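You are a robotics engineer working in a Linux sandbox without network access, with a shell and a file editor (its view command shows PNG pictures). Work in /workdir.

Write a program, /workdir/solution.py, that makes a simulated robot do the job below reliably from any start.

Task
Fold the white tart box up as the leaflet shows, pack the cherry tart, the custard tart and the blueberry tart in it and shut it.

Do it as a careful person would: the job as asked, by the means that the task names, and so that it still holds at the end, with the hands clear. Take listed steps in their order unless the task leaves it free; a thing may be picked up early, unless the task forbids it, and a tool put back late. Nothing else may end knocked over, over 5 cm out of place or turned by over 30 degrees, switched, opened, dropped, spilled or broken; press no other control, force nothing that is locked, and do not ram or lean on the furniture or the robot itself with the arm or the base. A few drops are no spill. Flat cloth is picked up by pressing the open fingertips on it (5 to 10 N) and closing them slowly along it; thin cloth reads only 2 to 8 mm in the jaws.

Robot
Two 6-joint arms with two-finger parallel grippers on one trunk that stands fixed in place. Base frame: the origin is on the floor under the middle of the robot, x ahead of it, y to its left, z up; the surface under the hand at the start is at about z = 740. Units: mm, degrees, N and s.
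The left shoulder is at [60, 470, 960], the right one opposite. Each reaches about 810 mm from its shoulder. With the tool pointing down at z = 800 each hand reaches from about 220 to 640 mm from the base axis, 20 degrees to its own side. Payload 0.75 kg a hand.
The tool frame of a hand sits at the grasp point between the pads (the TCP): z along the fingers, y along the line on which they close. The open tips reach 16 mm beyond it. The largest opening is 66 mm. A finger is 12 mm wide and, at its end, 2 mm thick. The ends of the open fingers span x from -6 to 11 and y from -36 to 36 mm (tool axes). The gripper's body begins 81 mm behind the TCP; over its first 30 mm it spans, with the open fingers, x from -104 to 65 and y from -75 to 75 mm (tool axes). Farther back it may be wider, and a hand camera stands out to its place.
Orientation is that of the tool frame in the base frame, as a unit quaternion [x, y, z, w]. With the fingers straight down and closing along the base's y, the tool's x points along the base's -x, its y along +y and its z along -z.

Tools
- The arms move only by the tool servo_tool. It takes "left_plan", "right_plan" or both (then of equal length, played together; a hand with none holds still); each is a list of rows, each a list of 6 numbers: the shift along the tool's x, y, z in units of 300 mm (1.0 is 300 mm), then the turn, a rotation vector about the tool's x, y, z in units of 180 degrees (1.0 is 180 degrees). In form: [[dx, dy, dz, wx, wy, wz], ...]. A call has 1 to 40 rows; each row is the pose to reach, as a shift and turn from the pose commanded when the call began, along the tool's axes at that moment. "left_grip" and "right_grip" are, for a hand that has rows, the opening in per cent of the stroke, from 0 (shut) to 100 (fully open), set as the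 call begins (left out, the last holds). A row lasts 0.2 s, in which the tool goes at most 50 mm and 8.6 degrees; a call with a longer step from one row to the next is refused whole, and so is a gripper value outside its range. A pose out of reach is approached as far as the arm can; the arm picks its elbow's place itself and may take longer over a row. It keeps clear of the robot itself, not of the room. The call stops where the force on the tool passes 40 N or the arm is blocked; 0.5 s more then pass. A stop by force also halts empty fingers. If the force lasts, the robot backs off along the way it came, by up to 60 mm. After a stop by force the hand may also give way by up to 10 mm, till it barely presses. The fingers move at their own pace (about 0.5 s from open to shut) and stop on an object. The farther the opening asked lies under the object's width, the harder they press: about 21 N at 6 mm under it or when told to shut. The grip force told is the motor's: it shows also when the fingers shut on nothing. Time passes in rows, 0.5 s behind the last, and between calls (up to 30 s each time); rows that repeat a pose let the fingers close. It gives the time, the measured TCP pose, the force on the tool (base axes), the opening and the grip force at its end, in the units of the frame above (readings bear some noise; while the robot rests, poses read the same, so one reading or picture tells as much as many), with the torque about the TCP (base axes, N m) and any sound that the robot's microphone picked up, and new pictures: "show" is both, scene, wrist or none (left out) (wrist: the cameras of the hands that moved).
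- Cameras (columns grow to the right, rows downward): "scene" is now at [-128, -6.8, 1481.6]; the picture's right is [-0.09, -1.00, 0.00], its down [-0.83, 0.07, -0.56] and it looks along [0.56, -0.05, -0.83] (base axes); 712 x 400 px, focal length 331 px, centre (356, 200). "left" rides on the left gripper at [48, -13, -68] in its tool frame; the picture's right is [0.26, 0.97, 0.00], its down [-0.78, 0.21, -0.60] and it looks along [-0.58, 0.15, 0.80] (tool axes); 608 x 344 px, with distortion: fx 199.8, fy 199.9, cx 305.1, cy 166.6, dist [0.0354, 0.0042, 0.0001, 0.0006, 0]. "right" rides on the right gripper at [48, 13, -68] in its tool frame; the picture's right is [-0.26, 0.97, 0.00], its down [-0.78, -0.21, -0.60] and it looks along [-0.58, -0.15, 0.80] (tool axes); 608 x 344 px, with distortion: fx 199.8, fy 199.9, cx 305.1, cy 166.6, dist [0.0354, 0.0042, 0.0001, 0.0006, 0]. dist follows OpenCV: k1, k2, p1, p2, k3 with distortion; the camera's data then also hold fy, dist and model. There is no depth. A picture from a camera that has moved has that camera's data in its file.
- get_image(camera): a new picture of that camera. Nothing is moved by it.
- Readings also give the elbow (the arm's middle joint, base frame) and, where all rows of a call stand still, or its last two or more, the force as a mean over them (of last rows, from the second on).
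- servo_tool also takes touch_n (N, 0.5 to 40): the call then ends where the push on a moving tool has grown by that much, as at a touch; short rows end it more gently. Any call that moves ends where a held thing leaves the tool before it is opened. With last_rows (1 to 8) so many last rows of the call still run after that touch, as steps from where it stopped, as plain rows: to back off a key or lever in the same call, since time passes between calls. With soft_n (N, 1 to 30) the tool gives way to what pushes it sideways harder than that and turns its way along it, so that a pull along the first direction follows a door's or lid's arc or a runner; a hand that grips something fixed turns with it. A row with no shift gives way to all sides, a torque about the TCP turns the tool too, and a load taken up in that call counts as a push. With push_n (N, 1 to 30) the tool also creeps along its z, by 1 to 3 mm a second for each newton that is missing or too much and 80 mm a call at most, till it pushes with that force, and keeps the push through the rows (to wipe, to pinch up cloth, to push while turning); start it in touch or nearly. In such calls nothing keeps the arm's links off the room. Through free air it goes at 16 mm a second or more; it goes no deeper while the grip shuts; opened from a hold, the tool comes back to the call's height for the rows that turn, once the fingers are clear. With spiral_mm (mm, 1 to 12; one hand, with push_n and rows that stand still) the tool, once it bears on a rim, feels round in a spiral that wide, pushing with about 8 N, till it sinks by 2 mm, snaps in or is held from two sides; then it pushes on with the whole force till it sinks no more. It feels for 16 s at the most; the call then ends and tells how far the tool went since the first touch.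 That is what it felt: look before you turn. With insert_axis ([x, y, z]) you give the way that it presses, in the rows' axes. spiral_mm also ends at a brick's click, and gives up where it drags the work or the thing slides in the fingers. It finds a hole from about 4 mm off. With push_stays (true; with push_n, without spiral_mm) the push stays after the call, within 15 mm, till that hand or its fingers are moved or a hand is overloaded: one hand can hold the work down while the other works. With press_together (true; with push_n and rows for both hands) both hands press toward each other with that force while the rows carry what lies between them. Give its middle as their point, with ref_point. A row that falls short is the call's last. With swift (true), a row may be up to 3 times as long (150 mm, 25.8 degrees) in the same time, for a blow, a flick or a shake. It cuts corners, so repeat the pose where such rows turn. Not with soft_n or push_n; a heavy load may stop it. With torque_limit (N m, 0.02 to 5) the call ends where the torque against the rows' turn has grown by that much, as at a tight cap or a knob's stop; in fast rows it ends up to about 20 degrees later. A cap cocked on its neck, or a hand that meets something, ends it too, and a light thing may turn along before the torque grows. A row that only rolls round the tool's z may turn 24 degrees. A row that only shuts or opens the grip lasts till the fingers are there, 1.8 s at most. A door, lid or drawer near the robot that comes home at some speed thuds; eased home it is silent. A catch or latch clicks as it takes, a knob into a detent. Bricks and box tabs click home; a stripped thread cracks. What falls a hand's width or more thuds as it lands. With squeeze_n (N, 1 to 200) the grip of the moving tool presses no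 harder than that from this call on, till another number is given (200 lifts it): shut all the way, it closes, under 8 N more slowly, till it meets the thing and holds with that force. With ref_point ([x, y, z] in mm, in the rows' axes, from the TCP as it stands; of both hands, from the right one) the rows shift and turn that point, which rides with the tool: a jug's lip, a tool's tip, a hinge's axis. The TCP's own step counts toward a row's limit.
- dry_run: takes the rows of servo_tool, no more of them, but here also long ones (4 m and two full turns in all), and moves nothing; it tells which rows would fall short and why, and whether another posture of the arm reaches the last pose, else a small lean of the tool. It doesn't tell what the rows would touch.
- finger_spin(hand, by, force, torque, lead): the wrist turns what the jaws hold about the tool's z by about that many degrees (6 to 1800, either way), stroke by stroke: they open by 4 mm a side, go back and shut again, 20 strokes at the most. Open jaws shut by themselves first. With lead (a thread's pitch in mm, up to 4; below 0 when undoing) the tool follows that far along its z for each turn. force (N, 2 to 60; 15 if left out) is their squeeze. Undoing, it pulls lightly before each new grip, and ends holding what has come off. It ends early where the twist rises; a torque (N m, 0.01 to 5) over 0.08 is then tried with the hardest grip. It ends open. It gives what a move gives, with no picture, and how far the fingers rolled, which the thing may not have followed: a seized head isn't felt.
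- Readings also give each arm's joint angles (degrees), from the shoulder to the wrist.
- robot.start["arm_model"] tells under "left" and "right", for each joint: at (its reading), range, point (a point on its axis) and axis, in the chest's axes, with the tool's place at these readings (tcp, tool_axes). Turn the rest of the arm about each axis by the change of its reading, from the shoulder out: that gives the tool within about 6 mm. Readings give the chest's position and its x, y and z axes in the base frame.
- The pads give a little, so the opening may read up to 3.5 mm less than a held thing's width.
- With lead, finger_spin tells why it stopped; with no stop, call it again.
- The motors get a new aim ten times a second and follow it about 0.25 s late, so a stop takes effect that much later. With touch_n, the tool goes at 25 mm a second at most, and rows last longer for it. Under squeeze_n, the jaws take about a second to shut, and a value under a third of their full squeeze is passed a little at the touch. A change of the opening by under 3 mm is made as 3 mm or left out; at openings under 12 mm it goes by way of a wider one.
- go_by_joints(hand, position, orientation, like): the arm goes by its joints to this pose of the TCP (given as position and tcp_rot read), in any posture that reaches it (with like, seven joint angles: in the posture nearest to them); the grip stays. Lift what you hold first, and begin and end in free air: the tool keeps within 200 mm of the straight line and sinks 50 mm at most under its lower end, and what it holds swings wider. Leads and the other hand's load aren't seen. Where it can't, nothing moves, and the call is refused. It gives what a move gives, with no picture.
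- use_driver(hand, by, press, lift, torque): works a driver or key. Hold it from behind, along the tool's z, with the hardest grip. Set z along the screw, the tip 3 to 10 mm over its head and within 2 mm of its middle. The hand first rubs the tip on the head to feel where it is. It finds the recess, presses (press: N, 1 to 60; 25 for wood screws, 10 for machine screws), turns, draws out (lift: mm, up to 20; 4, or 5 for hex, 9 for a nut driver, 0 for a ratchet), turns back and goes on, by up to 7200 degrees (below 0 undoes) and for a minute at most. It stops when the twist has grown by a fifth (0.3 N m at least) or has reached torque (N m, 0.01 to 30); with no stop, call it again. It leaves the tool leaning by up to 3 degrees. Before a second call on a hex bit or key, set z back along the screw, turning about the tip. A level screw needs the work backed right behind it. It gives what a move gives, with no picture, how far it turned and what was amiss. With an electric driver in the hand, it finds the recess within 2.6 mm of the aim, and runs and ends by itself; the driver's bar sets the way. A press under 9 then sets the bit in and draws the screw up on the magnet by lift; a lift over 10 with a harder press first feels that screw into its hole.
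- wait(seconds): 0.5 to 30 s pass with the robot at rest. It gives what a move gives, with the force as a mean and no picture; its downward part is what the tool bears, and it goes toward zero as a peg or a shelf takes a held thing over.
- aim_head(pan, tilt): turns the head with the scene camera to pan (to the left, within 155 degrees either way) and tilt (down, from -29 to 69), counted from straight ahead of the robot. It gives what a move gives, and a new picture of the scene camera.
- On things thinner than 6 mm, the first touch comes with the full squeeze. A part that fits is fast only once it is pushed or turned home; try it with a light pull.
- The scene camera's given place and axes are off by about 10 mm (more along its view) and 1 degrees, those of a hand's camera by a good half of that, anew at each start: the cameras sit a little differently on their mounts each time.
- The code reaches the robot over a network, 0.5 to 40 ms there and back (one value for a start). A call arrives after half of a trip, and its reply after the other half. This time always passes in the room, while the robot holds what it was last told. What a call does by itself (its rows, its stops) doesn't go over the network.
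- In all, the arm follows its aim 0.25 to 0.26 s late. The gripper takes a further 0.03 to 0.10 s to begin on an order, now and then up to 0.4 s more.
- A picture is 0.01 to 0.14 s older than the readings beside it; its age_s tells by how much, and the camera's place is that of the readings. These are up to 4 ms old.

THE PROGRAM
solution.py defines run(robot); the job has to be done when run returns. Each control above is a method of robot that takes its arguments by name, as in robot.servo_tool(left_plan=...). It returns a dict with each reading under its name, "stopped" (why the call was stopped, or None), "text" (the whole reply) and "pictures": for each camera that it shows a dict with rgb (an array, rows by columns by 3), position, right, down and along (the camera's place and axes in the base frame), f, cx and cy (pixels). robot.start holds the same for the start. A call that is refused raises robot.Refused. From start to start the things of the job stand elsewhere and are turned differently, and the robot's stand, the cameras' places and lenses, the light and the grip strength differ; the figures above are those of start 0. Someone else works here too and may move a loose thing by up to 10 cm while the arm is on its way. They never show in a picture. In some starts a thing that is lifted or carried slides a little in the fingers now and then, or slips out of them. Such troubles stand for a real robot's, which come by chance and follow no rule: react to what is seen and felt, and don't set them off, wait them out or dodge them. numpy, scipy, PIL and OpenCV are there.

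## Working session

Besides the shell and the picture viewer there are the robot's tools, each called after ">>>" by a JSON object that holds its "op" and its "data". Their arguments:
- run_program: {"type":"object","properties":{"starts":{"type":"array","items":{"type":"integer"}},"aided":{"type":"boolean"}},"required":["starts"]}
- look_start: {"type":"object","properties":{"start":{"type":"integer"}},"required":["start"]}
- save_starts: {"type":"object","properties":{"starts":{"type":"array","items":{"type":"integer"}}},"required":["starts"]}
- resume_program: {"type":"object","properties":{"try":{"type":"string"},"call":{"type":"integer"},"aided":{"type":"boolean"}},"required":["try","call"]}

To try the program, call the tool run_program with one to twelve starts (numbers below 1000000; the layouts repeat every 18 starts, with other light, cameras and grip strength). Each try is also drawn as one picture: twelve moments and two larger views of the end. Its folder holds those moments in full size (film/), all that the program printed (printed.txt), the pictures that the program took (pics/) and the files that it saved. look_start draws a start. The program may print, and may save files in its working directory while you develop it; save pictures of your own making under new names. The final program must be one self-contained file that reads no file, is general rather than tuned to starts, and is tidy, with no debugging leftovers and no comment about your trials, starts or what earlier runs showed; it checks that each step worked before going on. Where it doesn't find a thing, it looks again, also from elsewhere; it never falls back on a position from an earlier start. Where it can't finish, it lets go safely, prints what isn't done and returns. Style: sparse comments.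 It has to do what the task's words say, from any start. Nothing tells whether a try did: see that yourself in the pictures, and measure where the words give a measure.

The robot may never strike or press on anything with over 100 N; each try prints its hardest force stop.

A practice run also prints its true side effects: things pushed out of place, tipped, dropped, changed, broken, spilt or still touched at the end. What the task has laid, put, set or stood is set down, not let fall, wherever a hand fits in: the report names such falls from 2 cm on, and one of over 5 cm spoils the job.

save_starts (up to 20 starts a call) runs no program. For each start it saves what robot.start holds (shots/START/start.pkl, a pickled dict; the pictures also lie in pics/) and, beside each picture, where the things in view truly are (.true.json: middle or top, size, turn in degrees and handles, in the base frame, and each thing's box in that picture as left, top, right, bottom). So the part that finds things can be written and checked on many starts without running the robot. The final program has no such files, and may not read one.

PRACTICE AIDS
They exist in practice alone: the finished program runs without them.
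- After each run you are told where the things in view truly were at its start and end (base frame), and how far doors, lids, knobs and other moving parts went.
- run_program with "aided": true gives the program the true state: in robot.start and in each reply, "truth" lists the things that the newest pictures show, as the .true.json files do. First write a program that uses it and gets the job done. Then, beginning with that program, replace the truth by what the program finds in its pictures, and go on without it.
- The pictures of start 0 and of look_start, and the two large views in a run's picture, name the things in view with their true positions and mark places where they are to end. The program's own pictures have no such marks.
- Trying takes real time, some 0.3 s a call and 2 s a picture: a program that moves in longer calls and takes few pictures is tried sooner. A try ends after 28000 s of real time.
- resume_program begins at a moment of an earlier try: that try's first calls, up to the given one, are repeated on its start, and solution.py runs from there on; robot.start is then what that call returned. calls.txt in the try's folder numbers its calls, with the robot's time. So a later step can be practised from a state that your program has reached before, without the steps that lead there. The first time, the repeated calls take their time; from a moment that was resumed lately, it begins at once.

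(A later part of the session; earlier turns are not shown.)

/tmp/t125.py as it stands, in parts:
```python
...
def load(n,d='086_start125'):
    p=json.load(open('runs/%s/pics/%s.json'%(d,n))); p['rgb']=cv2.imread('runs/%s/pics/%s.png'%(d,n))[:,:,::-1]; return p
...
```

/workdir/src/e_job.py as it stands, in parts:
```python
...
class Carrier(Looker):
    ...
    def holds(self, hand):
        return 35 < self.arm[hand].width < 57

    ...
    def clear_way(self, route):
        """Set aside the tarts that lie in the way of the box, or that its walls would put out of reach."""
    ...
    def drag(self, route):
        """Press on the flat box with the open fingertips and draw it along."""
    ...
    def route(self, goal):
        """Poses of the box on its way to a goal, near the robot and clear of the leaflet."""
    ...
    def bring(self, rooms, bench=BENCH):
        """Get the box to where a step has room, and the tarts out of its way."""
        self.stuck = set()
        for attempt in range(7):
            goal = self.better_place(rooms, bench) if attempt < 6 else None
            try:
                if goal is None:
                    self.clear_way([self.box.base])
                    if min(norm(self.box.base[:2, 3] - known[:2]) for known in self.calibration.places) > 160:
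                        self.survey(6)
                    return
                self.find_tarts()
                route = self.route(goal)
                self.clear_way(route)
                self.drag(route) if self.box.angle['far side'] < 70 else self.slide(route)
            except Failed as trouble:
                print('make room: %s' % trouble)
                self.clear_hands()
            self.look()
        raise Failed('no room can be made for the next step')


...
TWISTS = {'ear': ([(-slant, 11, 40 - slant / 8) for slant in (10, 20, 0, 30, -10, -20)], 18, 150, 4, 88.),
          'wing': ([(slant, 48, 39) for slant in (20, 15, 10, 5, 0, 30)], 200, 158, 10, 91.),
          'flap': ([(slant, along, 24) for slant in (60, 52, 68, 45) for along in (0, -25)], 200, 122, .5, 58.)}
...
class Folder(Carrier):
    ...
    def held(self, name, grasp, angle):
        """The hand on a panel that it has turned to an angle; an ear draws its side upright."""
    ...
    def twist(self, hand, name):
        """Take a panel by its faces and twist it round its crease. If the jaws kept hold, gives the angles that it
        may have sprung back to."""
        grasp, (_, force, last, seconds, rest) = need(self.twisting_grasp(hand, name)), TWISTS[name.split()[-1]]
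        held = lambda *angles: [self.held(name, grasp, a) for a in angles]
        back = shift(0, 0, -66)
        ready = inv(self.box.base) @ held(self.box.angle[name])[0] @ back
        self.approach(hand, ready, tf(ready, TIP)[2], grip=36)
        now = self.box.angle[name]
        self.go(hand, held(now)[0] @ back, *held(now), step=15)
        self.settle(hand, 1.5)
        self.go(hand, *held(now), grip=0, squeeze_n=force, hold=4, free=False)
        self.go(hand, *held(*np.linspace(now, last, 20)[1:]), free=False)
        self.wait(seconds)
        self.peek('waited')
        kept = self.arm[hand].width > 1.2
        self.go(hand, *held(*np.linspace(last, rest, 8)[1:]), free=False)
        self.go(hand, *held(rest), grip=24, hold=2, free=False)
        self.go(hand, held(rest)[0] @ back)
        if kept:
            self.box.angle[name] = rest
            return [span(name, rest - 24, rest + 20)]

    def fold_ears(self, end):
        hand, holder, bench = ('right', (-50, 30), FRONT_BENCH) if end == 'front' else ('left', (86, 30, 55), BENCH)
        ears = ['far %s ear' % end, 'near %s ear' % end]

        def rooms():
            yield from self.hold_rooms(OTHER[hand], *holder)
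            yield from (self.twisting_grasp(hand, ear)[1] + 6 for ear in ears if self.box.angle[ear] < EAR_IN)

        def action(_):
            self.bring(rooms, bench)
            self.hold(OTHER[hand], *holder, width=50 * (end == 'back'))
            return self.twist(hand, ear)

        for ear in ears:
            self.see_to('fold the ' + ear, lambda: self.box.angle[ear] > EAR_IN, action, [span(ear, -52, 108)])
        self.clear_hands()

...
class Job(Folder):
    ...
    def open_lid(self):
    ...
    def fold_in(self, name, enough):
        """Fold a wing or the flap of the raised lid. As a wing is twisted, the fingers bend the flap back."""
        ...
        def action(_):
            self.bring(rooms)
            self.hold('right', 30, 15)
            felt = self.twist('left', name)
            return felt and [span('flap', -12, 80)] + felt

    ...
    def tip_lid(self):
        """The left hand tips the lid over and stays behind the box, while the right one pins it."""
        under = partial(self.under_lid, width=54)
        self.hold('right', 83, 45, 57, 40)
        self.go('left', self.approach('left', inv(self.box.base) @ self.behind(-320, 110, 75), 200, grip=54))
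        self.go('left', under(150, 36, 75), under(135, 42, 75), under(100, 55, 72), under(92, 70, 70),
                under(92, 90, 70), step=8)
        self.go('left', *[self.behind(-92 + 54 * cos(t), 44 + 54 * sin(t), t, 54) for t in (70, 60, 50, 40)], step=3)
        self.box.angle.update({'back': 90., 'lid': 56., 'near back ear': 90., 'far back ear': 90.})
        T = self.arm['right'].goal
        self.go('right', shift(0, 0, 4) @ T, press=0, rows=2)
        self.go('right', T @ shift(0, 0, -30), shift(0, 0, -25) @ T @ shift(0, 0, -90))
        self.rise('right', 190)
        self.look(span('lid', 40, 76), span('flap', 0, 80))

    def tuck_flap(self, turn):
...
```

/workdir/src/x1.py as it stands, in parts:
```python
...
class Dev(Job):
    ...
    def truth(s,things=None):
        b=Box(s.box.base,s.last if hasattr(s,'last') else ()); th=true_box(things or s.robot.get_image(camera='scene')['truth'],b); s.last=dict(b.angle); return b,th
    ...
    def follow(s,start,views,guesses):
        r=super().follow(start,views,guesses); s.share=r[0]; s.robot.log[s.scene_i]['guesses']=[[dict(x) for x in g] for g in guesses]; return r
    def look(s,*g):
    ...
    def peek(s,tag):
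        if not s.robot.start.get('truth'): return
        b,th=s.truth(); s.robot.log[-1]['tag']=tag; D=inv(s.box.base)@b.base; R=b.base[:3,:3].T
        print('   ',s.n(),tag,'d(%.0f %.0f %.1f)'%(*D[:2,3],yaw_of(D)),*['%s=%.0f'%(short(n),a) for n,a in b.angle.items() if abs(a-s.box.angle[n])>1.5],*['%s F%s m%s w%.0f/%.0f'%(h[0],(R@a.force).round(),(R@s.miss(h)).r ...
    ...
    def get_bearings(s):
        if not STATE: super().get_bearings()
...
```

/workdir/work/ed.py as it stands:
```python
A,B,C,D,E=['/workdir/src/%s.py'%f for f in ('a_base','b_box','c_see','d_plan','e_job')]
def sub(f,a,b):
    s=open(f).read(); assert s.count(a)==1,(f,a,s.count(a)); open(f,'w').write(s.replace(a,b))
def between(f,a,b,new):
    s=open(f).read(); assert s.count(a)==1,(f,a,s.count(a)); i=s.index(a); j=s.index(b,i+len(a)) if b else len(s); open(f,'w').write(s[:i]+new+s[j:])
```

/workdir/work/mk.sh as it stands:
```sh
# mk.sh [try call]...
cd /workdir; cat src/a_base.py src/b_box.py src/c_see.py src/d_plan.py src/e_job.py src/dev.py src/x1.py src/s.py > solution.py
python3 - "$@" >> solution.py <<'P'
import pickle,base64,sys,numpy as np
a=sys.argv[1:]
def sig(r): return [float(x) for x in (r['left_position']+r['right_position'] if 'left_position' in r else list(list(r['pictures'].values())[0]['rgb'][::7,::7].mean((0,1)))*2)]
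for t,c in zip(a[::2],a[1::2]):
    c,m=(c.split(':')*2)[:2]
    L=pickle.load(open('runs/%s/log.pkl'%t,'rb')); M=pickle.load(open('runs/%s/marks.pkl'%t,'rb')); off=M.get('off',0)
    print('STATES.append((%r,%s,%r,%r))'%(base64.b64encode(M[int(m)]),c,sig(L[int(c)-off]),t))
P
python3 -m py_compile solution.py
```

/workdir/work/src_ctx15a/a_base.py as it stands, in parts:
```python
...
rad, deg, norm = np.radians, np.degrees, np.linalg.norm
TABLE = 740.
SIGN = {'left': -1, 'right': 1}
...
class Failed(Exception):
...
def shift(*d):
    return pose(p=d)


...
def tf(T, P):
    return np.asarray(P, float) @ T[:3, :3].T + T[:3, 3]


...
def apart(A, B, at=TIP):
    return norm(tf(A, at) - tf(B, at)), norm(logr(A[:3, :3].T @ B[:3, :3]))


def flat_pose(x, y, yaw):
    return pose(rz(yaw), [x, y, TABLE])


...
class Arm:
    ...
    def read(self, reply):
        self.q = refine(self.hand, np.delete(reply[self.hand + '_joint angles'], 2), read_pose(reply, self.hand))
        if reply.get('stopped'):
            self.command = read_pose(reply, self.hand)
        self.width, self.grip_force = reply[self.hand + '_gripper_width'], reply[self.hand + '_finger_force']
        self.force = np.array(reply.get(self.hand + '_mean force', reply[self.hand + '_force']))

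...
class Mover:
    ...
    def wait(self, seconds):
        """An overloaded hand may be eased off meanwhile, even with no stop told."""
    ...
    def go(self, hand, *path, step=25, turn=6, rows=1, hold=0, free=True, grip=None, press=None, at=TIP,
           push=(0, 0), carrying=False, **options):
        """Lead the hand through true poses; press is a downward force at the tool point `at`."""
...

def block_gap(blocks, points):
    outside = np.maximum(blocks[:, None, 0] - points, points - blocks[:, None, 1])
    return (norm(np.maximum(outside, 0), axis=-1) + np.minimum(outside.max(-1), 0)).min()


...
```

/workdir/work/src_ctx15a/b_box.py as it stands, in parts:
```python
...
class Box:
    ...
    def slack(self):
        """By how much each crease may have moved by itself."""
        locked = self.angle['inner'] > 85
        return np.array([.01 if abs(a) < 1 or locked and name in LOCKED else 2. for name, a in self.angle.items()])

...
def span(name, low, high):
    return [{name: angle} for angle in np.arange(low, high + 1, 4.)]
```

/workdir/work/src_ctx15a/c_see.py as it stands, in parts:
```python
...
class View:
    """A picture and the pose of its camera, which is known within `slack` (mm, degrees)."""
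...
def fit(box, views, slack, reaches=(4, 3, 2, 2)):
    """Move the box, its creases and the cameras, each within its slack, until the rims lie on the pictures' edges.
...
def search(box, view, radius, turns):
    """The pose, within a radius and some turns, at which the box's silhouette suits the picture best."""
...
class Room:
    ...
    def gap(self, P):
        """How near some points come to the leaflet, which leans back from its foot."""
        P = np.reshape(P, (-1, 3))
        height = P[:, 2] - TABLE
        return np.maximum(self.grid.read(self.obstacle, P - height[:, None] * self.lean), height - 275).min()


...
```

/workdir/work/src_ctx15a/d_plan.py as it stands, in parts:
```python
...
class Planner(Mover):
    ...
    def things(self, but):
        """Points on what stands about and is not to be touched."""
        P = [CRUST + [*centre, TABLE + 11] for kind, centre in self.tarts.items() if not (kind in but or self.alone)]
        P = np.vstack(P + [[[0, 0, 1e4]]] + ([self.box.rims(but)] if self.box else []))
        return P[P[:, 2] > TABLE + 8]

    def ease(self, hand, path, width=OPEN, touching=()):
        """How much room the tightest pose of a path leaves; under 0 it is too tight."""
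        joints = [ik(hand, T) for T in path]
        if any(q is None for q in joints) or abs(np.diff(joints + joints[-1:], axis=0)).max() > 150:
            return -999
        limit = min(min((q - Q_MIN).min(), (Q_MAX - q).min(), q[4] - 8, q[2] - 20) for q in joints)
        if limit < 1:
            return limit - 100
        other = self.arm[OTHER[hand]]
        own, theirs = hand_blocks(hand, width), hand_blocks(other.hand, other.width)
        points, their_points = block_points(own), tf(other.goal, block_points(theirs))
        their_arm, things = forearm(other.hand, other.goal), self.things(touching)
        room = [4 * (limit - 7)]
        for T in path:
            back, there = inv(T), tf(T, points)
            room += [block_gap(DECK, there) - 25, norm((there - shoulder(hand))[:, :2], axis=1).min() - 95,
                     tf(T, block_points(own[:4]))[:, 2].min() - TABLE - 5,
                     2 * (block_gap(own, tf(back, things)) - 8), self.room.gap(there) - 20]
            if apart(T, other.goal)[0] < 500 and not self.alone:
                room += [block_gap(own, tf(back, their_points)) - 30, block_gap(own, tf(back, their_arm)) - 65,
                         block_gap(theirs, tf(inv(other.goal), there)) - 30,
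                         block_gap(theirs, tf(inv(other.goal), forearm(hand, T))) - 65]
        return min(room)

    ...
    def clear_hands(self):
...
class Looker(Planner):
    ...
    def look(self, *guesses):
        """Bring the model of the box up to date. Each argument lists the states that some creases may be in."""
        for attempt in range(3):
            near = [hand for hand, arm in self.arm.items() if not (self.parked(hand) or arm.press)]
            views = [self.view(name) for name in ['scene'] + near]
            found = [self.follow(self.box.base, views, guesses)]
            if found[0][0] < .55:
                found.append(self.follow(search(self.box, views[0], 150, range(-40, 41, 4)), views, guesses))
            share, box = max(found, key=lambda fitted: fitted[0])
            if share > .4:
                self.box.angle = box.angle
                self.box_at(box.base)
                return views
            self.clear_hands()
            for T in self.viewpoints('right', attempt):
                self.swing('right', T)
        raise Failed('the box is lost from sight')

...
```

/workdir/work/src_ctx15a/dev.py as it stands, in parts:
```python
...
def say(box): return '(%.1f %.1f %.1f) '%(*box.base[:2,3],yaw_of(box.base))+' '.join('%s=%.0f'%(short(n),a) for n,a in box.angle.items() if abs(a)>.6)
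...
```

```bash
cd /workdir; python - <<'E'
exec(open('work/ed.py').read())
sub(E,"'wing': ([(slant, 48, 39) for slant in (20, 15, 10, 5, 0, 30)], 200, 158, 10, 91.),","'wing': ([(slant, 37, 36) for slant in (30, 25, 20, 15, 10, 5)], 200, 157, 12, 91.),")
between(E,"        self.go(hand, *held(now), grip=0, squeeze_n=force, hold=4, free=False)\n","    def fold_ears",'''        self.go(hand, *held(now), grip=0, squeeze_n=force, hold=4, free=False)
        if holds():
            self.go(hand, *held(*np.linspace(now, last, 20)[1:]), free=False)
            self.wait(seconds)
            self.peek('waited')
            self.go(hand, *held(*np.linspace(last, rest, 8)[1:]), free=False)
            now = rest
        kept = holds()
        self.go(hand, *held(now), grip=24, hold=2, free=False)
        self.go(hand, held(now)[0] @ back)
        if kept:
            self.box.angle[name] = rest
            return [span(name, rest - 24, rest + 20)]

''')
sub(E,"        back = shift(0, 0, -66)\n","        holds = lambda: self.arm[hand].width > 1.2\n        back = shift(0, 0, -66)\n")
E
cat > src/s.py <<'E'
def script(s):
    s.get_bearings()
    r=s.route(flat_pose(395,-30,-82)); s.clear_way(r); s.drag(r); s.look()
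    s.open_lid()
    s.fold_in('far wing', 83)
    s.fold_in('near wing', 83)
    s.fold_in('flap', 50)
    s.clear_hands(); s.peek('end'); print(say(s.truth()[0]))
E
bash work/mk.sh
```

```text
(no output)
```

>>> {"op": "run_program", "data": {"starts": [1,2,8,136], "aided": true}}

```text
start 1: the program ran to its end; ended at 355 s after 173 calls; force stops 0; side effects: none; picture: runs/096_start1/film.png
truly, at the start (base frame, mm): white tart box middle [388.0, 39.0, 741.0], turned -6.0 degrees; cherry tart middle [397.0, -339.0, 751.0], turned 87.0 degrees; white tart box inside top [388.0, 41.0, 743.0], turned -6.0 degrees; custard tart middle [274.0, -266.0, 751.0], turned -176.0 degrees; blueberry tart middle [498.0, -368.0, 751.0], turned -64.0 degrees; white tart box left side middle [278.0, 51.0, 741.0], turned to -0.0 degrees (shut 90.0, open 0.0); white tart box left front ear middle [265.0, -63.0, 741.0], turned to -0.0 degrees (shut 90.0, open 0.0); white tart box left back ear middle [290.0, 166.0, 741.0], turned to 0.0 degrees (shut 90.0, open 0.0); white tart box front wall middle [375.0, -76.0, 741.0], turned to -0.0 degrees (shut 90.0, open 0.0); white tart box wall top middle [372.0, -105.0, 741.0], turned to -0.0 degrees (shut 90.0, open 0.0); white tart box back wall middle [400.0, 154.0, 741.0], turned to -0.0 degrees (shut 90.0, open 0.0); white tart box inner wall middle [369.0, -135.0, 741.0], turned to -0.0 degrees (shut 90.0, open 0.0); white tart box right side middle [498.0, 28.0, 741.0], turned to -0.0 degrees (shut 90.0, open 0.0); white tart box right front ear middle [485.0, -87.0, 741.0], turned to -0.0 degrees (shut 90.0, open 0.0); white tart box right back ear middle [510.0, 142.0, 741.0], turned to 0.0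 degrees (shut 90.0, open 0.0); white tart box left lid wing middle [312.0, 278.0, 741.0], turned to 0.0 degrees (shut 90.0, open 0.0)
truly, at the end (base frame, mm): white tart box middle [398.0, -21.0, 741.0], turned -3.0 degrees; cherry tart middle [397.0, -339.0, 751.0], turned 87.0 degrees; white tart box inside top [398.0, -20.0, 743.0], turned -3.0 degrees; custard tart middle [274.0, -266.0, 751.0], turned -176.0 degrees; blueberry tart middle [498.0, -368.0, 751.0], turned -64.0 degrees; white tart box lid flap middle [411.0, 244.0, 894.0], turned to 58.2 degrees (shut 90.0, open 0.0); white tart box left lid wing middle [329.0, 173.0, 841.0], turned to 91.3 degrees (shut 90.0, open 0.0); white tart box lid middle [408.0, 178.0, 823.0], turned to -0.5 degrees (shut 90.0, open 0.0); white tart box inner wall middle [388.0, -196.0, 742.0], turned to -0.0 degrees (shut 90.0, open 0.0); white tart box right lid wing middle [488.0, 165.0, 841.0], turned to 87.6 degrees (shut 90.0, open 0.0); white tart box wall top middle [390.0, -167.0, 742.0], turned to -0.0 degrees (shut 90.0, open 0.0); white tart box left front ear middle [281.0, -130.0, 742.0], turned to 0.1 degrees (shut 90.0, open 0.0); white tart box front wall middle [392.0, -137.0, 742.0], turned to 0.1 degrees (shut 90.0, open 0.0); white tart box left back ear middle [293.0, 99.0, 742.0], turned to 0.1 degrees (shut 90.0, open 0.0); white tart box back wall middle [403.0, 89.0, 757.0], turned to 36.6 degrees (shut 90.0, open 0.0); white tart box right front ear middle [502.0, -142.0, 742.0], turned to 0.1 degrees (shut 90.0, open 0.0)
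truly, parts that move: white tart box left side turns from 90 (shut) to 0 (open) degrees: -0 at the start, -0 to 0.1 on the way, 0.1 at the end; white tart box left front ear turns from 90 (shut) to 0 (open) degrees: -0 at the start, -0 to 0.1 on the way, 0.1 at the end; white tart box left back ear turns from 90 (shut) to 0 (open) degrees: 0 at the start, 0 to 0.1 on the way, 0.1 at the end; white tart box front wall turns from 90 (shut) to 0 (open) degrees: -0 at the start, -0 to 0.1 on the way, 0.1 at the end; white tart box wall top turns from 90 (shut) to 0 (open) degrees: -0 at the start, -0 to -0 on the way, -0 at the end; white tart box back wall turns from 90 (shut) to 0 (open) degrees: -0 at the start, -0 to 88.5 on the way, 36.6 at the end; white tart box inner wall turns from 90 (shut) to 0 (open) degrees: -0 at the start, -0 to -0 on the way, -0 at the end; white tart box right side turns from 90 (shut) to 0 (open) degrees: -0 at the start, -0 to -0 on the way, 0 at the end
(397.7 -21.0 -92.9) bac=37 fla=58 nw=91 fw=88 calls 173 real 517

start 2: the program ran to its end; ended at 421 s after 226 calls; force stops 0; side effects: none; picture: runs/096_start2/film.png
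truly, at the start (base frame, mm): white tart box middle [395.0, 27.0, 741.0], turned 18.0 degrees; cherry tart middle [568.0, -279.0, 751.0], turned 30.0 degrees; white tart box inside top [394.0, 29.0, 743.0], turned 18.0 degrees; custard tart middle [444.0, -247.0, 751.0], turned 32.0 degrees; blueberry tart middle [316.0, -269.0, 751.0], turned 1.0 degrees; white tart box back wall middle [358.0, 137.0, 741.0], turned to -0.0 degrees (shut 90.0, open 0.0); white tart box left back ear middle [254.0, 101.0, 741.0], turned to 0.0 degrees (shut 90.0, open 0.0); white tart box left side middle [290.0, -8.0, 741.0], turned to -0.0 degrees (shut 90.0, open 0.0); white tart box inner wall middle [450.0, -139.0, 741.0], turned to -0.0 degrees (shut 90.0, open 0.0); white tart box right back ear middle [463.0, 171.0, 741.0], turned to 0.0 degrees (shut 90.0, open 0.0); white tart box right side middle [500.0, 62.0, 741.0], turned to -0.0 degrees (shut 90.0, open 0.0); white tart box lid middle [323.0, 242.0, 741.0], turned to 0.0 degrees (shut 90.0, open 0.0); white tart box left front ear middle [326.0, -117.0, 741.0], turned to -0.0 degrees (shut 90.0, open 0.0); white tart box wall top middle [441.0, -111.0, 741.0], turned to -0.0 degrees (shut 90.0, open 0.0); white tart box left lid wing middle [227.0, 213.0, 741.0], turned to 0.0 degrees (shut 90.0, open 0.0); white tart box front wall middle [431.0, -83.0, 741.0], turned to -0.0 degrees (shut 90.0, open 0.0)
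truly, at the end (base frame, mm): white tart box middle [406.0, 30.0, 741.0], turned 14.0 degrees; cherry tart middle [568.0, -279.0, 751.0], turned 30.0 degrees; white tart box inside top [405.0, 32.0, 743.0], turned 14.0 degrees; custard tart middle [365.0, -322.0, 751.0], turned 15.0 degrees; blueberry tart middle [316.0, -269.0, 751.0], turned 1.0 degrees; white tart box lid flap middle [345.0, 282.0, 901.0], turned to 57.9 degrees (shut 90.0, open 0.0); white tart box lid middle [359.0, 222.0, 825.0], turned to 5.6 degrees (shut 90.0, open 0.0); white tart box left lid wing middle [285.0, 193.0, 844.0], turned to 90.8 degrees (shut 90.0, open 0.0); white tart box right lid wing middle [439.0, 231.0, 844.0], turned to 90.7 degrees (shut 90.0, open 0.0); white tart box back wall middle [380.0, 138.0, 757.0], turned to 34.3 degrees (shut 90.0, open 0.0); white tart box left back ear middle [271.0, 116.0, 742.0], turned to 0.1 degrees (shut 90.0, open 0.0); white tart box right back ear middle [486.0, 168.0, 742.0], turned to 0.0 degrees (shut 90.0, open 0.0); white tart box left front ear middle [326.0, -107.0, 742.0], turned to 0.0 degrees (shut 90.0, open 0.0); white tart box inner wall middle [447.0, -140.0, 742.0], turned to -0.0 degrees (shut 90.0, open 0.0); white tart box wall top middle [440.0, -111.0, 742.0], turned to -0.0 degrees (shut 90.0, open 0.0); white tart box front wall middle [433.0, -82.0, 742.0], turned to 0.0 degrees (shut 90.0, open 0.0)
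truly, parts that move: white tart box back wall turns from 90 (shut) to 0 (open) degrees: -0 at the start, -0 to 87.5 on the way, 34.3 at the end; white tart box left back ear turns from 90 (shut) to 0 (open) degrees: 0 at the start, 0 to 0.1 on the way, 0.1 at the end; white tart box left side turns from 90 (shut) to 0 (open) degrees: -0 at the start, -0 to -0 on the way, 0 at the end; white tart box inner wall turns from 90 (shut) to 0 (open) degrees: -0 at the start, -0 to -0 on the way, -0 at the end; white tart box right back ear turns from 90 (shut) to 0 (open) degrees: 0 at the start, 0 to 0 on the way, 0 at the end; white tart box right side turns from 90 (shut) to 0 (open) degrees: -0 at the start, -0 to -0 on the way, 0 at the end; white tart box lid turns from 90 (shut) to 0 (open) degrees: 0 at the start, -0.2 to 21.2 on the way, 5.6 at the end; white tart box left front ear turns from 90 (shut) to 0 (open) degrees: -0 at the start, -0 to -0 on the way, 0 at the end
(406.0 30.4 -76.4) bac=34 lid=6 fla=58 nw=91 fw=91 calls 226 real 594

start 8: the program ran to its end; ended at 362 s after 191 calls; force stops 0; side effects: none; picture: runs/096_start8/film.png
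truly, at the start (base frame, mm): white tart box middle [397.0, 5.0, 741.0], turned -4.0 degrees; cherry tart middle [278.0, -252.0, 751.0], turned 103.0 degrees; white tart box inside top [397.0, 6.0, 743.0], turned -4.0 degrees; custard tart middle [487.0, -296.0, 751.0], turned 114.0 degrees; blueberry tart middle [589.0, -265.0, 751.0], turned 117.0 degrees; white tart box left side middle [286.0, 12.0, 741.0], turned to -0.0 degrees (shut 90.0, open 0.0); white tart box left back ear middle [294.0, 127.0, 741.0], turned to 0.0 degrees (shut 90.0, open 0.0); white tart box left front ear middle [279.0, -103.0, 741.0], turned to -0.0 degrees (shut 90.0, open 0.0); white tart box back wall middle [404.0, 120.0, 741.0], turned to -0.0 degrees (shut 90.0, open 0.0); white tart box inner wall middle [385.0, -170.0, 741.0], turned to -0.0 degrees (shut 90.0, open 0.0); white tart box front wall middle [389.0, -111.0, 741.0], turned to -0.0 degrees (shut 90.0, open 0.0); white tart box wall top middle [387.0, -141.0, 741.0], turned to -0.0 degrees (shut 90.0, open 0.0); white tart box left lid wing middle [312.0, 240.0, 741.0], turned to 0.0 degrees (shut 90.0, open 0.0); white tart box right side middle [507.0, -3.0, 741.0], turned to -0.0 degrees (shut 90.0, open 0.0); white tart box lid middle [411.0, 230.0, 741.0], turned to 0.0 degrees (shut 90.0, open 0.0); white tart box right back ear middle [514.0, 112.0, 741.0], turned to 0.0 degrees (shut 90.0, open 0.0)
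truly, at the end (base frame, mm): white tart box middle [395.0, -29.0, 741.0], turned -2.0 degrees; cherry tart middle [278.0, -252.0, 751.0], turned 103.0 degrees; white tart box inside top [395.0, -28.0, 743.0], turned -2.0 degrees; custard tart middle [487.0, -296.0, 751.0], turned 114.0 degrees; blueberry tart middle [589.0, -265.0, 751.0], turned 117.0 degrees; white tart box lid flap middle [405.0, 241.0, 888.0], turned to 58.8 degrees (shut 90.0, open 0.0); white tart box left lid wing middle [323.0, 167.0, 838.0], turned to 91.2 degrees (shut 90.0, open 0.0); white tart box lid middle [403.0, 173.0, 819.0], turned to -0.8 degrees (shut 90.0, open 0.0); white tart box inner wall middle [388.0, -204.0, 742.0], turned to -0.0 degrees (shut 90.0, open 0.0); white tart box right lid wing middle [482.0, 161.0, 838.0], turned to 88.5 degrees (shut 90.0, open 0.0); white tart box wall top middle [389.0, -175.0, 742.0], turned to -0.0 degrees (shut 90.0, open 0.0); white tart box left front ear middle [280.0, -140.0, 742.0], turned to 0.0 degrees (shut 90.0, open 0.0); white tart box front wall middle [390.0, -145.0, 742.0], turned to 0.0 degrees (shut 90.0, open 0.0); white tart box right front ear middle [501.0, -149.0, 742.0], turned to 0.0 degrees (shut 90.0, open 0.0); white tart box left back ear middle [289.0, 90.0, 742.0], turned to 0.0 degrees (shut 90.0, open 0.0); white tart box back wall middle [399.0, 82.0, 757.0], turned to 34.8 degrees (shut 90.0, open 0.0)
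truly, parts that move: white tart box left side turns from 90 (shut) to 0 (open) degrees: -0 at the start, -0 to 0.2 on the way, 0.2 at the end; white tart box left back ear turns from 90 (shut) to 0 (open) degrees: 0 at the start, 0 to 0 on the way, 0 at the end; white tart box left front ear turns from 90 (shut) to 0 (open) degrees: -0 at the start, -0 to -0 on the way, 0 at the end; white tart box back wall turns from 90 (shut) to 0 (open) degrees: -0 at the start, -0 to 89.5 on the way, 34.8 at the end; white tart box inner wall turns from 90 (shut) to 0 (open) degrees: -0 at the start, -0 to -0 on the way, -0 at the end; white tart box front wall turns from 90 (shut) to 0 (open) degrees: -0 at the start, -0 to -0 on the way, 0 at the end; white tart box wall top turns from 90 (shut) to 0 (open) degrees: -0 at the start, -0 to -0 on the way, -0 at the end; white tart box left lid wing turns from 90 (shut) to 0 (open) degrees: 0 at the start, 0 to 153.1 on the way, 91.2 at the end
(394.7 -29.0 -92.3) bac=35 lid=-1 fla=59 nw=91 fw=88 calls 191 real 545

start 136: the program ran to its end; ended at 407 s after 215 calls; force stops 0; side effects: none; picture: runs/096_start136/film.png
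truly, at the start (base frame, mm): white tart box middle [427.0, 34.0, 741.0], turned 1.0 degrees; cherry tart middle [333.0, -248.0, 751.0], turned -47.0 degrees; white tart box inside top [427.0, 36.0, 743.0], turned 1.0 degrees; custard tart middle [454.0, -297.0, 751.0], turned -66.0 degrees; blueberry tart middle [640.0, -253.0, 751.0], turned 46.0 degrees; white tart box left side middle [316.0, 32.0, 741.0], turned to -0.0 degrees (shut 90.0, open 0.0); white tart box left back ear middle [315.0, 148.0, 741.0], turned to 0.0 degrees (shut 90.0, open 0.0); white tart box back wall middle [426.0, 150.0, 741.0], turned to -0.0 degrees (shut 90.0, open 0.0); white tart box left front ear middle [318.0, -83.0, 741.0], turned to -0.0 degrees (shut 90.0, open 0.0); white tart box front wall middle [429.0, -82.0, 741.0], turned to -0.0 degrees (shut 90.0, open 0.0); white tart box right side middle [538.0, 36.0, 741.0], turned to -0.0 degrees (shut 90.0, open 0.0); white tart box wall top middle [429.0, -112.0, 741.0], turned to -0.0 degrees (shut 90.0, open 0.0); white tart box left lid wing middle [324.0, 262.0, 741.0], turned to 0.0 degrees (shut 90.0, open 0.0); white tart box inner wall middle [430.0, -141.0, 741.0], turned to -0.0 degrees (shut 90.0, open 0.0); white tart box right back ear middle [536.0, 151.0, 741.0], turned to 0.0 degrees (shut 90.0, open 0.0); white tart box lid middle [424.0, 260.0, 741.0], turned to 0.0 degrees (shut 90.0, open 0.0)
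truly, at the end (base frame, mm): white tart box middle [405.0, -22.0, 741.0], turned 4.0 degrees; cherry tart middle [302.0, -260.0, 751.0], turned -42.0 degrees; white tart box inside top [405.0, -20.0, 743.0], turned 4.0 degrees; custard tart middle [454.0, -297.0, 751.0], turned -66.0 degrees; blueberry tart middle [640.0, -253.0, 751.0], turned 46.0 degrees; white tart box lid flap middle [388.0, 225.0, 912.0], turned to 58.4 degrees (shut 90.0, open 0.0); white tart box left lid wing middle [314.0, 152.0, 850.0], turned to 90.5 degrees (shut 90.0, open 0.0); white tart box lid middle [392.0, 169.0, 832.0], turned to 6.5 degrees (shut 90.0, open 0.0); white tart box right lid wing middle [472.0, 163.0, 850.0], turned to 90.5 degrees (shut 90.0, open 0.0); white tart box inner wall middle [417.0, -196.0, 742.0], turned to -0.0 degrees (shut 90.0, open 0.0); white tart box wall top middle [415.0, -167.0, 742.0], turned to -0.0 degrees (shut 90.0, open 0.0); white tart box left front ear middle [302.0, -144.0, 742.0], turned to 0.0 degrees (shut 90.0, open 0.0); white tart box front wall middle [413.0, -137.0, 742.0], turned to 0.0 degrees (shut 90.0, open 0.0); white tart box left back ear middle [287.0, 86.0, 742.0], turned to 0.0 degrees (shut 90.0, open 0.0); white tart box back wall middle [397.0, 88.0, 758.0], turned to 37.5 degrees (shut 90.0, open 0.0); white tart box right front ear middle [523.0, -129.0, 742.0], turned to 0.0 degrees (shut 90.0, open 0.0)
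truly, parts that move: white tart box left side turns from 90 (shut) to 0 (open) degrees: -0 at the start, -0 to -0 on the way, 0 at the end; white tart box left back ear turns from 90 (shut) to 0 (open) degrees: 0 at the start, 0 to 0 on the way, 0 at the end; white tart box back wall turns from 90 (shut) to 0 (open) degrees: -0 at the start, -0.1 to 88.5 on the way, 37.5 at the end; white tart box left front ear turns from 90 (shut) to 0 (open) degrees: -0 at the start, -0 to -0 on the way, 0 at the end; white tart box front wall turns from 90 (shut) to 0 (open) degrees: -0 at the start, -0 to -0 on the way, 0 at the end; white tart box right side turns from 90 (shut) to 0 (open) degrees: -0 at the start, -0 to -0 on the way, 0 at the end; white tart box wall top turns from 90 (shut) to 0 (open) degrees: -0 at the start, -0 to -0 on the way, -0 at the end; white tart box left lid wing turns from 90 (shut) to 0 (open) degrees: 0 at the start, 0 to 151.4 on the way, 90.5 at the end
(405.0 -22.0 -86.1) bac=38 lid=6 fla=58 nw=90 fw=90 calls 215 real 631
```

```bash
cd /workdir; for k in 1 2 8 136; do echo "-- $k"; sed -n '/fold the far wing/,$p' runs/096_start$k/dev.txt | cut -c1-170 | head -22; done
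```

```text
-- 1
== 118 fold the far wing t271
  twist 118 far wing slant 5 room -2
    130 waited d(-2 4 -0.4) bac=46 lid=-6 fla=-22 fw=147 l F[ 1.  3. -3.] m[-4.  4. -1.] w3/33 r F[ 1. -1. 21.] m[-4.  0.  2.] w0/25
# 134 (398 -21 -93) fla=-4 fw=88 err [-4.6  0.5  0.3] sh0.74 SAW fla=-9/-4
== 135 fold the near wing t360
  twist 135 near wing slant 20 room 20
    145 waited d(1 5 -0.2) fla=-21 nw=154 fw=88 l F[-0.  1. -1.] m[ 1. -0.  1.] w2/33 r F[ 1. -1. 21.] m[-4.  1.  2.] w0/25
# 149 (398 -20 -93) fla=-4 nw=91 err [-5.1  0.6  0.2] sh0.87
== 150 fold the flap t445
  twist 150 flap slant 68 room 15
    161 waited d(0 5 -0.4) fla=121 nw=91 l F[1. 1. 0.] m[1. 1. 2.] w2/33 r F[ 0. -0. 20.] m[-4.  1.  2.] w0/25
# 165 (398 -20 -93) fla=58 err [-5.1  0.3  0.3] sh0.83
    172 end d(1 5 -0.0) fla=58 nw=91
(397.7 -21.0 -92.9) bac=37 fla=58 nw=91 fw=88
calls 173 real 517
-- 2
== 145 fold the far wing t302
  twist 145 far wing slant 10 room 7
    154 waited d(0 1 0.0) lid=6 fla=-21 fw=152 l F[-0. -0. -1.] m[-0.  2. -0.] w2/26 r F[ 1. -1. 18.] m[ 0.  1. -2.] w0/20
# 158 (410 -21 -74) fla=-4 fw=91 err [-0.2  0.4 -0.2] sh0.91
== 159 fold the near wing t380
  twist 159 near wing slant 30 room 2
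    168 waited d(-1 1 0.1) lid=4 fla=-36 nw=154 l F[-0. -1. -1.] m[ 0. -0.  0.] w2/26 r F[ 1. -1. 18.] m[-0.  1. -2.] w0/20
# 172 (410 -21 -74) fla=-9 nw=91 err [-0.2  0.2 -0.1] sh0.79
== 173 fold the flap t461
  drag 179 to (410 39 -74)
  twist 205 flap slant 68 room 8
    214 waited d(-0 1 0.4) fla=119 l F[ 2. -0. -3.] m[ 3. -0.  1.] w2/26 r F[ 2. -3. 21.] m[-1. -1. -2.] w0/20
# 218 (407 31 -76) fla=58 err [-0.8  0.1 -0.2] sh0.90
    225 end d(1 -0 0.0) fw=91
(406.0 30.4 -76.4) bac=34 lid=6 fla=58 nw=91 fw=91
calls 226 real 594
-- 8
== 126 fold the far wing t263
  twist 126 far wing slant 5 room -5
    138 waited d(0 3 -0.6) bac=46 lid=-5 fla=-22 fw=148 l F[ 0.  2. -2.] m[-4.  5. -1.] w3/32 r F[ 0. -1. 19.] m[-3. -0. -1.] w0/24
# 142 (396 -27 -92) fla=-4 fw=89 err [-2.8  1.7 -0.3] sh0.55 SAW lid=6/-3 SAW fla=40/-4 SAW fw=107/89
== 143 fold the near wing t361
  twist 143 near wing slant 20 room 1
# 146 (396 -27 -92) err [-3.6  1.9  0.1] sh0.50 SAW fla=40/-4
# 153 (396 -27 -92) bac=38 lid=-3 fla=-4 nw=0 err [-3.5  1.8 -0. ] sh0.68 SAW fla=-9/-4
  twist 154 near wing slant 20 room 16
    164 waited d(1 4 0.3) fla=-20 nw=153 fw=89 l F[ 1.  1. -1.] m[1. 0. 1.] w2/32 r F[ 0. -1. 19.] m[-4. -0. -1.] w0/24
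# 168 (396 -27 -92) fla=-4 nw=91 err [-3.7  1.2  0.1] sh0.77
== 169 fold the flap t473
  twist 169 flap slant 68 room 13
    179 waited d(1 3 -0.0) fla=120 fw=89 l F[ 2.  1. -1.] m[1. 1. 1.] w2/32 r F[ 0. -1. 19.] m[-4. -0. -1.] w0/24
# 183 (396 -27 -92) fla=59 err [-3.5  1.8 -0.2] sh0.73
    190 end d(4 2 -0.1) fla=59 fw=88
(394.7 -29.0 -92.3) bac=35 lid=-1 fla=59 nw=91 fw=88
calls 191 real 545
-- 136
== 162 fold the far wing t370
  twist 162 far wing slant 25 room 3
# 165 (405 -22 -86) err [-1.4  3.1 -0.4] sh0.83
    174 waited d(3 1 0.5) fla=-20 fw=155 l F[ 0.  0. -1.] m[-3. -0. -1.] w2/33 r F[ 2. -2. 22.] m[-1.  0. -0.] w0/25
# 178 (405 -22 -86) fla=3 fw=90 err [-1.5  2.4 -0.5] sh0.75
== 179 fold the near wing t462
  twist 179 near wing slant 15 room 3
    189 waited d(2 2 0.6) lid=4 fla=-22 nw=151 l F[-2.  1.  1.] m[-1. -1. -0.] w2/33 r F[ 2. -1. 21.] m[-1.  0. -1.] w0/25
# 193 (405 -21 -86) fla=-4 nw=90 err [-1.8  1.9 -0.5] sh0.81
== 194 fold the flap t553
  twist 194 flap slant 68 room 5
    203 waited d(1 2 0.4) lid=9 fla=120 l F[-1.  1.  0.] m[1. 1. 1.] w2/33 r F[ 1. -1. 21.] m[-1.  0. -1.] w0/25
# 207 (405 -21 -86) fla=58 err [-2.5  1.9 -0.4] sh0.84
    214 end d(3 2 0.4)
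(405.0 -22.0 -86.1) bac=38 lid=6 fla=58 nw=90 fw=90
calls 215 real 631
```

```bash
cd /workdir; python - <<'E'
exec(open('work/ed.py').read())
sub(E,"for slant in (30, 25, 20, 15, 10, 5)]","for slant in (30, 25, 20, 15, 10)]")
sub(A,"""def block_gap(blocks, points):
    outside = np.maximum(blocks[:, None, 0] - points, points - blocks[:, None, 1])
    return (norm(np.maximum(outside, 0), axis=-1) + np.minimum(outside.max(-1), 0)).min()""","""def block_gap(blocks, points, margins=0):
    outside = np.maximum(blocks[:, None, 0] - points, points - blocks[:, None, 1])
    return (norm(np.maximum(outside, 0), axis=-1) + np.minimum(outside.max(-1), 0) - margins).min()""")
sub(D,"""        room = [4 * (limit - 7)]
""","""        margins = np.where(things[:, 2] > TABLE + 70, 21, 8)  # the raised lid is easily hooked
        room = [4 * (limit - 7)]
""")
sub(D,"2 * (block_gap(own, tf(back, things)) - 8), self.room.gap(there) - 20]","2 * block_gap(own, tf(back, things), margins), self.room.gap(there) - 20]")
sub(D,"""                found.append(self.follow(search(self.box, views[0], 150, range(-40, 41, 4)), views, guesses))
""","""                start = search(self.box, views[0], 150 + 75 * attempt, range(-40, 41, 4))
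                found.append(self.follow(start, views, guesses))
""")
sub(E,"""                    if min(norm(self.box.base[:2, 3] - known[:2]) for known in self.calibration.places) > 160:
""","""                    astray = min(norm(self.box.base[:2, 3] - known[:2]) for known in self.calibration.places)
                    if astray > 160 and self.box.angle['back'] < 25:
""")
sub(E,"return felt and [span('flap', -12, 80)] + felt","return felt and [span('flap', -12, 12)] * (name != 'flap') + felt")
sub(E,"""        self.look(span('lid', 40, 76), span('flap', 0, 80))
""","""        self.look(span('lid', 24, 76), span('flap', 0, 80))
        if self.box.angle['lid'] < 44:
            raise Failed('the lid does not tip over')
""")
E
echo 'def script(s): s.do()' > src/s.py
cat > work/k8.py <<'E'
import glob,sys
exec(open('work/hd.py').read())
import pickle
for d in sorted(glob.glob('runs/094_*')):
    L=pickle.load(open(d+'/log.pkl','rb')); out=[]; last=None
    for i,e in enumerate(L):
        if 'left_gripper_width' in e: last=e
        if 'camera' in e and 'scene' in e.get('pictures',{}) and 'box' in e and 'tag' not in e and any(35<last[h+'_gripper_width']<57 and last[h+'_finger_force']>1 for h in SIGN):
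            v=View(e['pictures']['scene'],e['camera'],(.5,.04)); b=Box(*e['box'])
            fit(b,[v],np.r_[10,10,3,b.slack()/20],(5,3)); sh=fit(b,[v],np.r_[10,10,3,b.slack()],(3,2,2))[1]
            out.append('%d:%.2f/%.0f'%(i,sh,apart(b.base,e['box'][0],(0,0,0))[0]))
    print(d,*out)
E
OMP_NUM_THREADS=1 python work/k8.py; grep -h 'lid=.*fla=.*err' runs/094*/dev.txt | grep -v bac | cut -c1-140
```

```text
runs/094_start127 723:0.87/3 747:0.86/0 771:0.83/0
runs/094_start128 303:0.90/0 594:0.84/4 618:0.83/1 643:0.80/0
runs/094_start129 632:0.75/3 657:0.80/0 681:0.81/0
runs/094_start130 645:0.87/3 668:0.86/1 688:0.83/0
runs/094_start131 674:0.75/3 699:0.77/1 724:0.68/0
runs/094_start132 143:0.89/0 388:0.96/0 729:0.87/2 749:0.86/0 773:0.85/0
runs/094_start133 395:0.89/0 773:0.76/2 806:0.75/0 828:0.72/1
runs/094_start134 673:0.85/3 695:0.83/0 715:0.86/0
runs/094_start135 725:0.79/3 750:0.02/3
runs/094_start136 739:0.90/3 763:0.90/0 788:0.89/0
runs/094_start138 601:0.84/3 626:0.84/0 649:0.83/0
runs/094_start144 286:0.88/0 799:0.80/2 824:0.78/1 849:0.81/0
# 801 (415 -33 -77) lid=57 fla=58 err [-4.4  1.2 -0.3] sh0.62
# 815 (415 -32 -77) lid=85 fla=92 err [-4.7  1.  -0. ] sh0.66
# 671 (397 -29 -82) lid=54 fla=58 err [-0.2 -0.4 -0.1] sh0.63
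# 686 (397 -28 -81) lid=86 fla=92 err [-0.3 -0.5 -0.5] sh0.59
# 711 (395 -27 -82) lid=60 fla=57 err [ 0.4 -0.8  0.1] sh0.64 SAW nw=84/89
# 726 (395 -27 -82) lid=84 fla=94 err [-0.7 -1.7  0.3] sh0.62 SAW fla=90/94 SAW nw=84/88
# 719 (392 -29 -82) lid=56 fla=59 err [ 0.3 -1.4 -0.3] sh0.65
# 733 (392 -29 -81) lid=85 fla=92 err [ 1.5 -1.7 -0.8] sh0.58
# 753 (392 -31 -82) lid=58 fla=58 err [ 7.9  0.7 -0.3] sh0.59 SAW nw=93/88
# 767 (392 -30 -82) lid=86 fla=92 err [ 8.4  0.7 -0.5] sh0.45 SAW nw=93/88
# 803 (436 -2 -82) lid=56 fla=59 err [-0.4 -0.5  0.4] sh0.64
# 817 (436 -2 -82) lid=85 fla=92 err [-0.9 -0.2  0.1] sh0.58
# 858 (393 -21 -83) lid=57 fla=58 err [ 2.3  1.9 -0.1] sh0.66
# 872 (393 -22 -83) lid=83 fla=94 err [2.7 1.1 0. ] sh0.52
# 744 (396 -28 -83) lid=56 fla=58 err [-3.7  2.  -0. ] sh0.67
# 758 (397 -29 -83) lid=84 fla=93 err [-3.8  1.7 -0. ] sh0.65
# 817 (437 -40 -88) lid=29 fla=58 err [-1.4  0.5 -0.5] sh0.50 SAW top=81/86 SAW inn=98/93 SAW lid=39/29 SAW fla=74/58
# 840 (433 -74 -91) lid=16 fla=64 err [-2.7 -0.8 -0.5] sh0.69 SAW top=81/86 SAW inn=98/93 SAW lid=89/16 SAW fla=92/64
# 868 (433 -94 -92) lid=33 fla=64 err [-2.4  0.6 -0.2] sh0.62 SAW top=81/86 SAW inn=98/93
# 885 (437 -99 -91) lid=28 fla=64 err [-2.5 -0.1 -0.1] sh0.46 SAW top=81/86 SAW inn=98/93 SAW lid=97/28
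# 916 (437 -117 -92) lid=38 fla=64 err [-1.3  0.4 -0.2] sh0.64 SAW top=81/86 SAW inn=98/93
# 678 (389 -30 -83) lid=55 fla=58 err [2.7 4.4 0.6] sh0.62 SAW top=81/89 SAW inn=98/90
# 692 (389 -28 -83) lid=86 fla=91 err [2.6 4.9 0. ] sh0.57 SAW top=81/89
# 878 (397 -23 -81) lid=56 fla=59 err [-0.2 -5.7 -1.7] sh0.62 SAW nw=94/88
# 895 (397 -21 -81) lid=86 fla=92 err [ 0.3 -6.1 -1.2] sh0.51 SAW nw=94/88
```

```bash
cd /workdir; time OMP_NUM_THREADS=1 python work/fake.py 0 'range(18)][0' -v 2>&1 | cut -c1-420
```

```text
0:0 t20 [405 266 -23]ch(355,37) cu(522,-59) bl(615,45) | SV FS bl:l(560,65)42/42 cu:r(590,-190)16/16 ch:r(545,-255)8/8 bl:l(635,160)24/24 [435 20 -70 g28] SV NS IW FFE [395 -30 -82 g93] NFE FW FBE NBE BW FW NW F P ch:r(364,4)8/8 cu:r(374,-65)8/8 bl:l(423,-26)24/24 L 
1:0 t6 [388 39 -96]ch(397,-339) cu(274,-266) bl(498,-368) | SV FS SV NS IW FFE NFE FW FBE NBE BW FW NW F P ch:r(366,80)24/24 cu:r(358,10)8/8 bl:r(415,36)16/16 L 
2:0 t6 [395 27 -72]ch(568,-279) cu(444,-247) bl(316,-269) | SV FS SV NS IW FFE cu:r(365,-310)8/8 [395 -30 -82 g78] NFE FW FBE NBE BW FW NW F P ch:r(364,4)8/8 cu:r(374,-65)8/8 bl:r(423,-26)8/8 L 
3:0 t20 [462 34 -107]ch(267,-274) cu(369,-310) bl(545,-369) | SV FS drag[382 94 -107 g49] [435 20 -70 g50] SV NS IW FFE [395 -30 -82 g50] NFE FW FBE NBE BW FW NW F P ch:r(364,4)8/8 cu:r(374,-65)8/8 bl:r(423,-26)8/8 L 
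4:0 t20 [437 5 -99]ch(396,-294) cu(588,-271) bl(295,-316) | SV FS drag[377 45 -99 g107] [435 20 -70 g124] SV NS IW FFE [395 -30 -82 g124] NFE FW ch:r(360,-300)8/8 FBE NBE BW FW NW F P ch:r(364,4)8/8 cu:r(374,-65)8/8 bl:r(423,-26)8/8 L 
5:0 t20 [316 259 -57]ch(455,-103) cu(569,186) bl(546,27) | SV FS ch:r(590,-190)8/8 bl:l(565,85)24/24 [435 20 -70 g74] SV NS IW FFE [395 -30 -82 g79] NFE FW FBE NBE BW FW NW F P ch:r(364,4)8/8 cu:l(374,-65)16/16 bl:l(423,-26)24/24 L 
6:0 t17 [398 47 -78]ch(324,-234) cu(427,-218) bl(676,-257) | SV FS cu:r(365,-290)8/8 [435 20 -70 g165] SV NS IW FFE ch:r(295,-240)8/8 [395 -30 -82 g165] NFE FW FBE NBE BW FW NW F P ch:r(364,4)8/8 cu:r(374,-65)8/8 bl:r(423,-26)24/24 L 
7:0 t20 [409 273 -46]ch(339,-10) cu(513,-42) bl(605,80) | SV FS bl:l(580,90)33/33 cu:r(590,-190)16/16 ch:r(535,-260)8/8 bl:l(630,230)24/24 [435 20 -70 g33] SV NS IW FFE [395 -30 -82 g105] NFE FW FBE NBE BW FW NW F P ch:r(364,4)8/8 cu:r(374,-65)8/8 bl:l(423,-26)16/16 L 
8:0 t17 [397 5 -94]ch(278,-252) cu(487,-296) bl(589,-265) | SV FS drag[377 25 -94 g81] [435 20 -70 g56] SV NS IW FFE [395 -30 -82 g56] NFE FW cu:r(515,-280)8/8 FBE NBE BW FW NW F P ch:r(364,4)8/8 cu:r(374,-65)8/8 bl:r(423,-26)8/8 L 
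9:0 t18 [331 216 -38]ch(510,-100) cu(456,-14) bl(616,189) | SV FS ch:r(590,-190)8/8 cu:l(580,115)16/16 [435 20 -70 g70] SV NS IW FFE [395 -30 -82 g68] NFE FW FBE NBE BW FW NW F P ch:r(364,4)8/8 cu:l(374,-65)16/16 bl:l(423,-26)16/16 L 
10:0 t17 [427 34 -89]ch(333,-248) cu(454,-297) bl(640,-253) | SV FS drag[407 34 -89 g97] [435 20 -70 g70] SV NS IW FFE ch:r(310,-270)8/8 [395 -30 -82 g70] NFE FW cu:r(515,-280)8/8 FBE NBE BW FW NW F P ch:r(364,4)8/8 cu:r(374,-65)8/8 bl:r(423,-26)16/16 L 
11:0 t19 [302 188 -26]ch(466,-59) cu(563,-215) bl(591,178) | SV FS ch:l(560,75)33/33 [435 20 -70 g67] SV NS IW FFE [395 -30 -82 g65] NFE FW FBE NBE BW FW NW F P ch:l(364,4)16/16 cu:r(374,-65)8/8 bl:l(423,-26)16/16 L 
12:0 t18 [417 -8 -93]ch(585,-252) cu(325,-323) bl(498,-298) | SV FS drag[377 12 -93 g92] [435 20 -70 g57] SV NS IW FFE [395 -30 -82 g57] NFE FW bl:r(520,-300)8/8 FBE NBE BW FW NW F P ch:r(364,4)8/8 cu:r(374,-65)8/8 bl:r(423,-26)8/8 L 
13:0 t5 [418 60 -65]ch(378,-217) cu(378,-317) bl(603,-280) | SV FS SV NS IW ch:r(300,-245)8/8 [435 -15 -82 g108] FFE [395 -30 -82 g122] NFE FW cu:r(360,-315)8/8 FBE NBE BW FW NW F P ch:r(364,4)8/8 cu:r(374,-65)8/8 bl:r(423,-26)8/8 L 
14:0 t20 [446 53 -119]ch(426,-257) cu(523,-220) bl(655,-172) | SV FS drag[366 113 -119 g43] bl:r(595,-200)33/33 [435 20 -70 g122] SV NS IW FFE ch:r(365,-290)8/8 cu:r(525,-260)8/8 [395 -30 -82 g169] NFE FW FBE NBE BW FW NW F P ch:r(364,4)8/8 cu:r(374,-65)8/8 bl:r(423,-26)8/8 L 
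15:0 t25 [419 229 -46]ch(678,-130) cu(539,-129) bl(334,-10) | SV FS drag[379 229 -46 g11] ch:r(590,-190)42/42 cu:r(555,-250)8/8 bl:r(620,-255)8/8 [435 20 -70 g55] SV NS IW FFE [395 -30 -82 g52] NFE FW FBE NBE BW [415 -30 -76 g78] FW NW F P ch:r(381,1)8/8 cu:r(398,-67)8/8 bl:r(442,-23)8/8 L 
16:0 t28 [363 350 -20]ch(478,130) cu(562,-8) bl(368,55) | SV FS cu:l(560,75)42/42 bl:l(605,180)16/16 cu:l(600,115)24/24 ch:l(615,245)8/8 [435 40 -70 g26] SV NS IW [435 0 -70 g114] FFE [395 -15 -82 g142] NFE FW [435 0 -82 g109] FBE NBE BW [435 -30 -82 g117] FW NW F P ch:l(404,4)8/8 cu:l(414,-65)33/33 bl:l(463,-26)33/33 L 
17:0 t60 [316 114 -61]ch(585,-11) cu(464,-116) bl(536,144) | SV FS bl:l(575,165)8/8 drag[356 114 -61 g103] ch:r(590,-175)42/42 cu:r(560,-245)8/8 [455 80 -70 g48] SV NS IW cu:r(570,-255)8/8 ch:r(590,-190)8/8 [435 -30 -82 g48] FFE [395 -30 -82 g113] NFE FW FBE NBE BW FW NW F P ch:r(364,4)8/8 cu:r(374,-65)8/8 bl:l(423,-26)16/16 L 
failed [] of 18 carries 5.111111111111111
real	3m19.104s
user	5m53.509s
sys	0m0.257s
```

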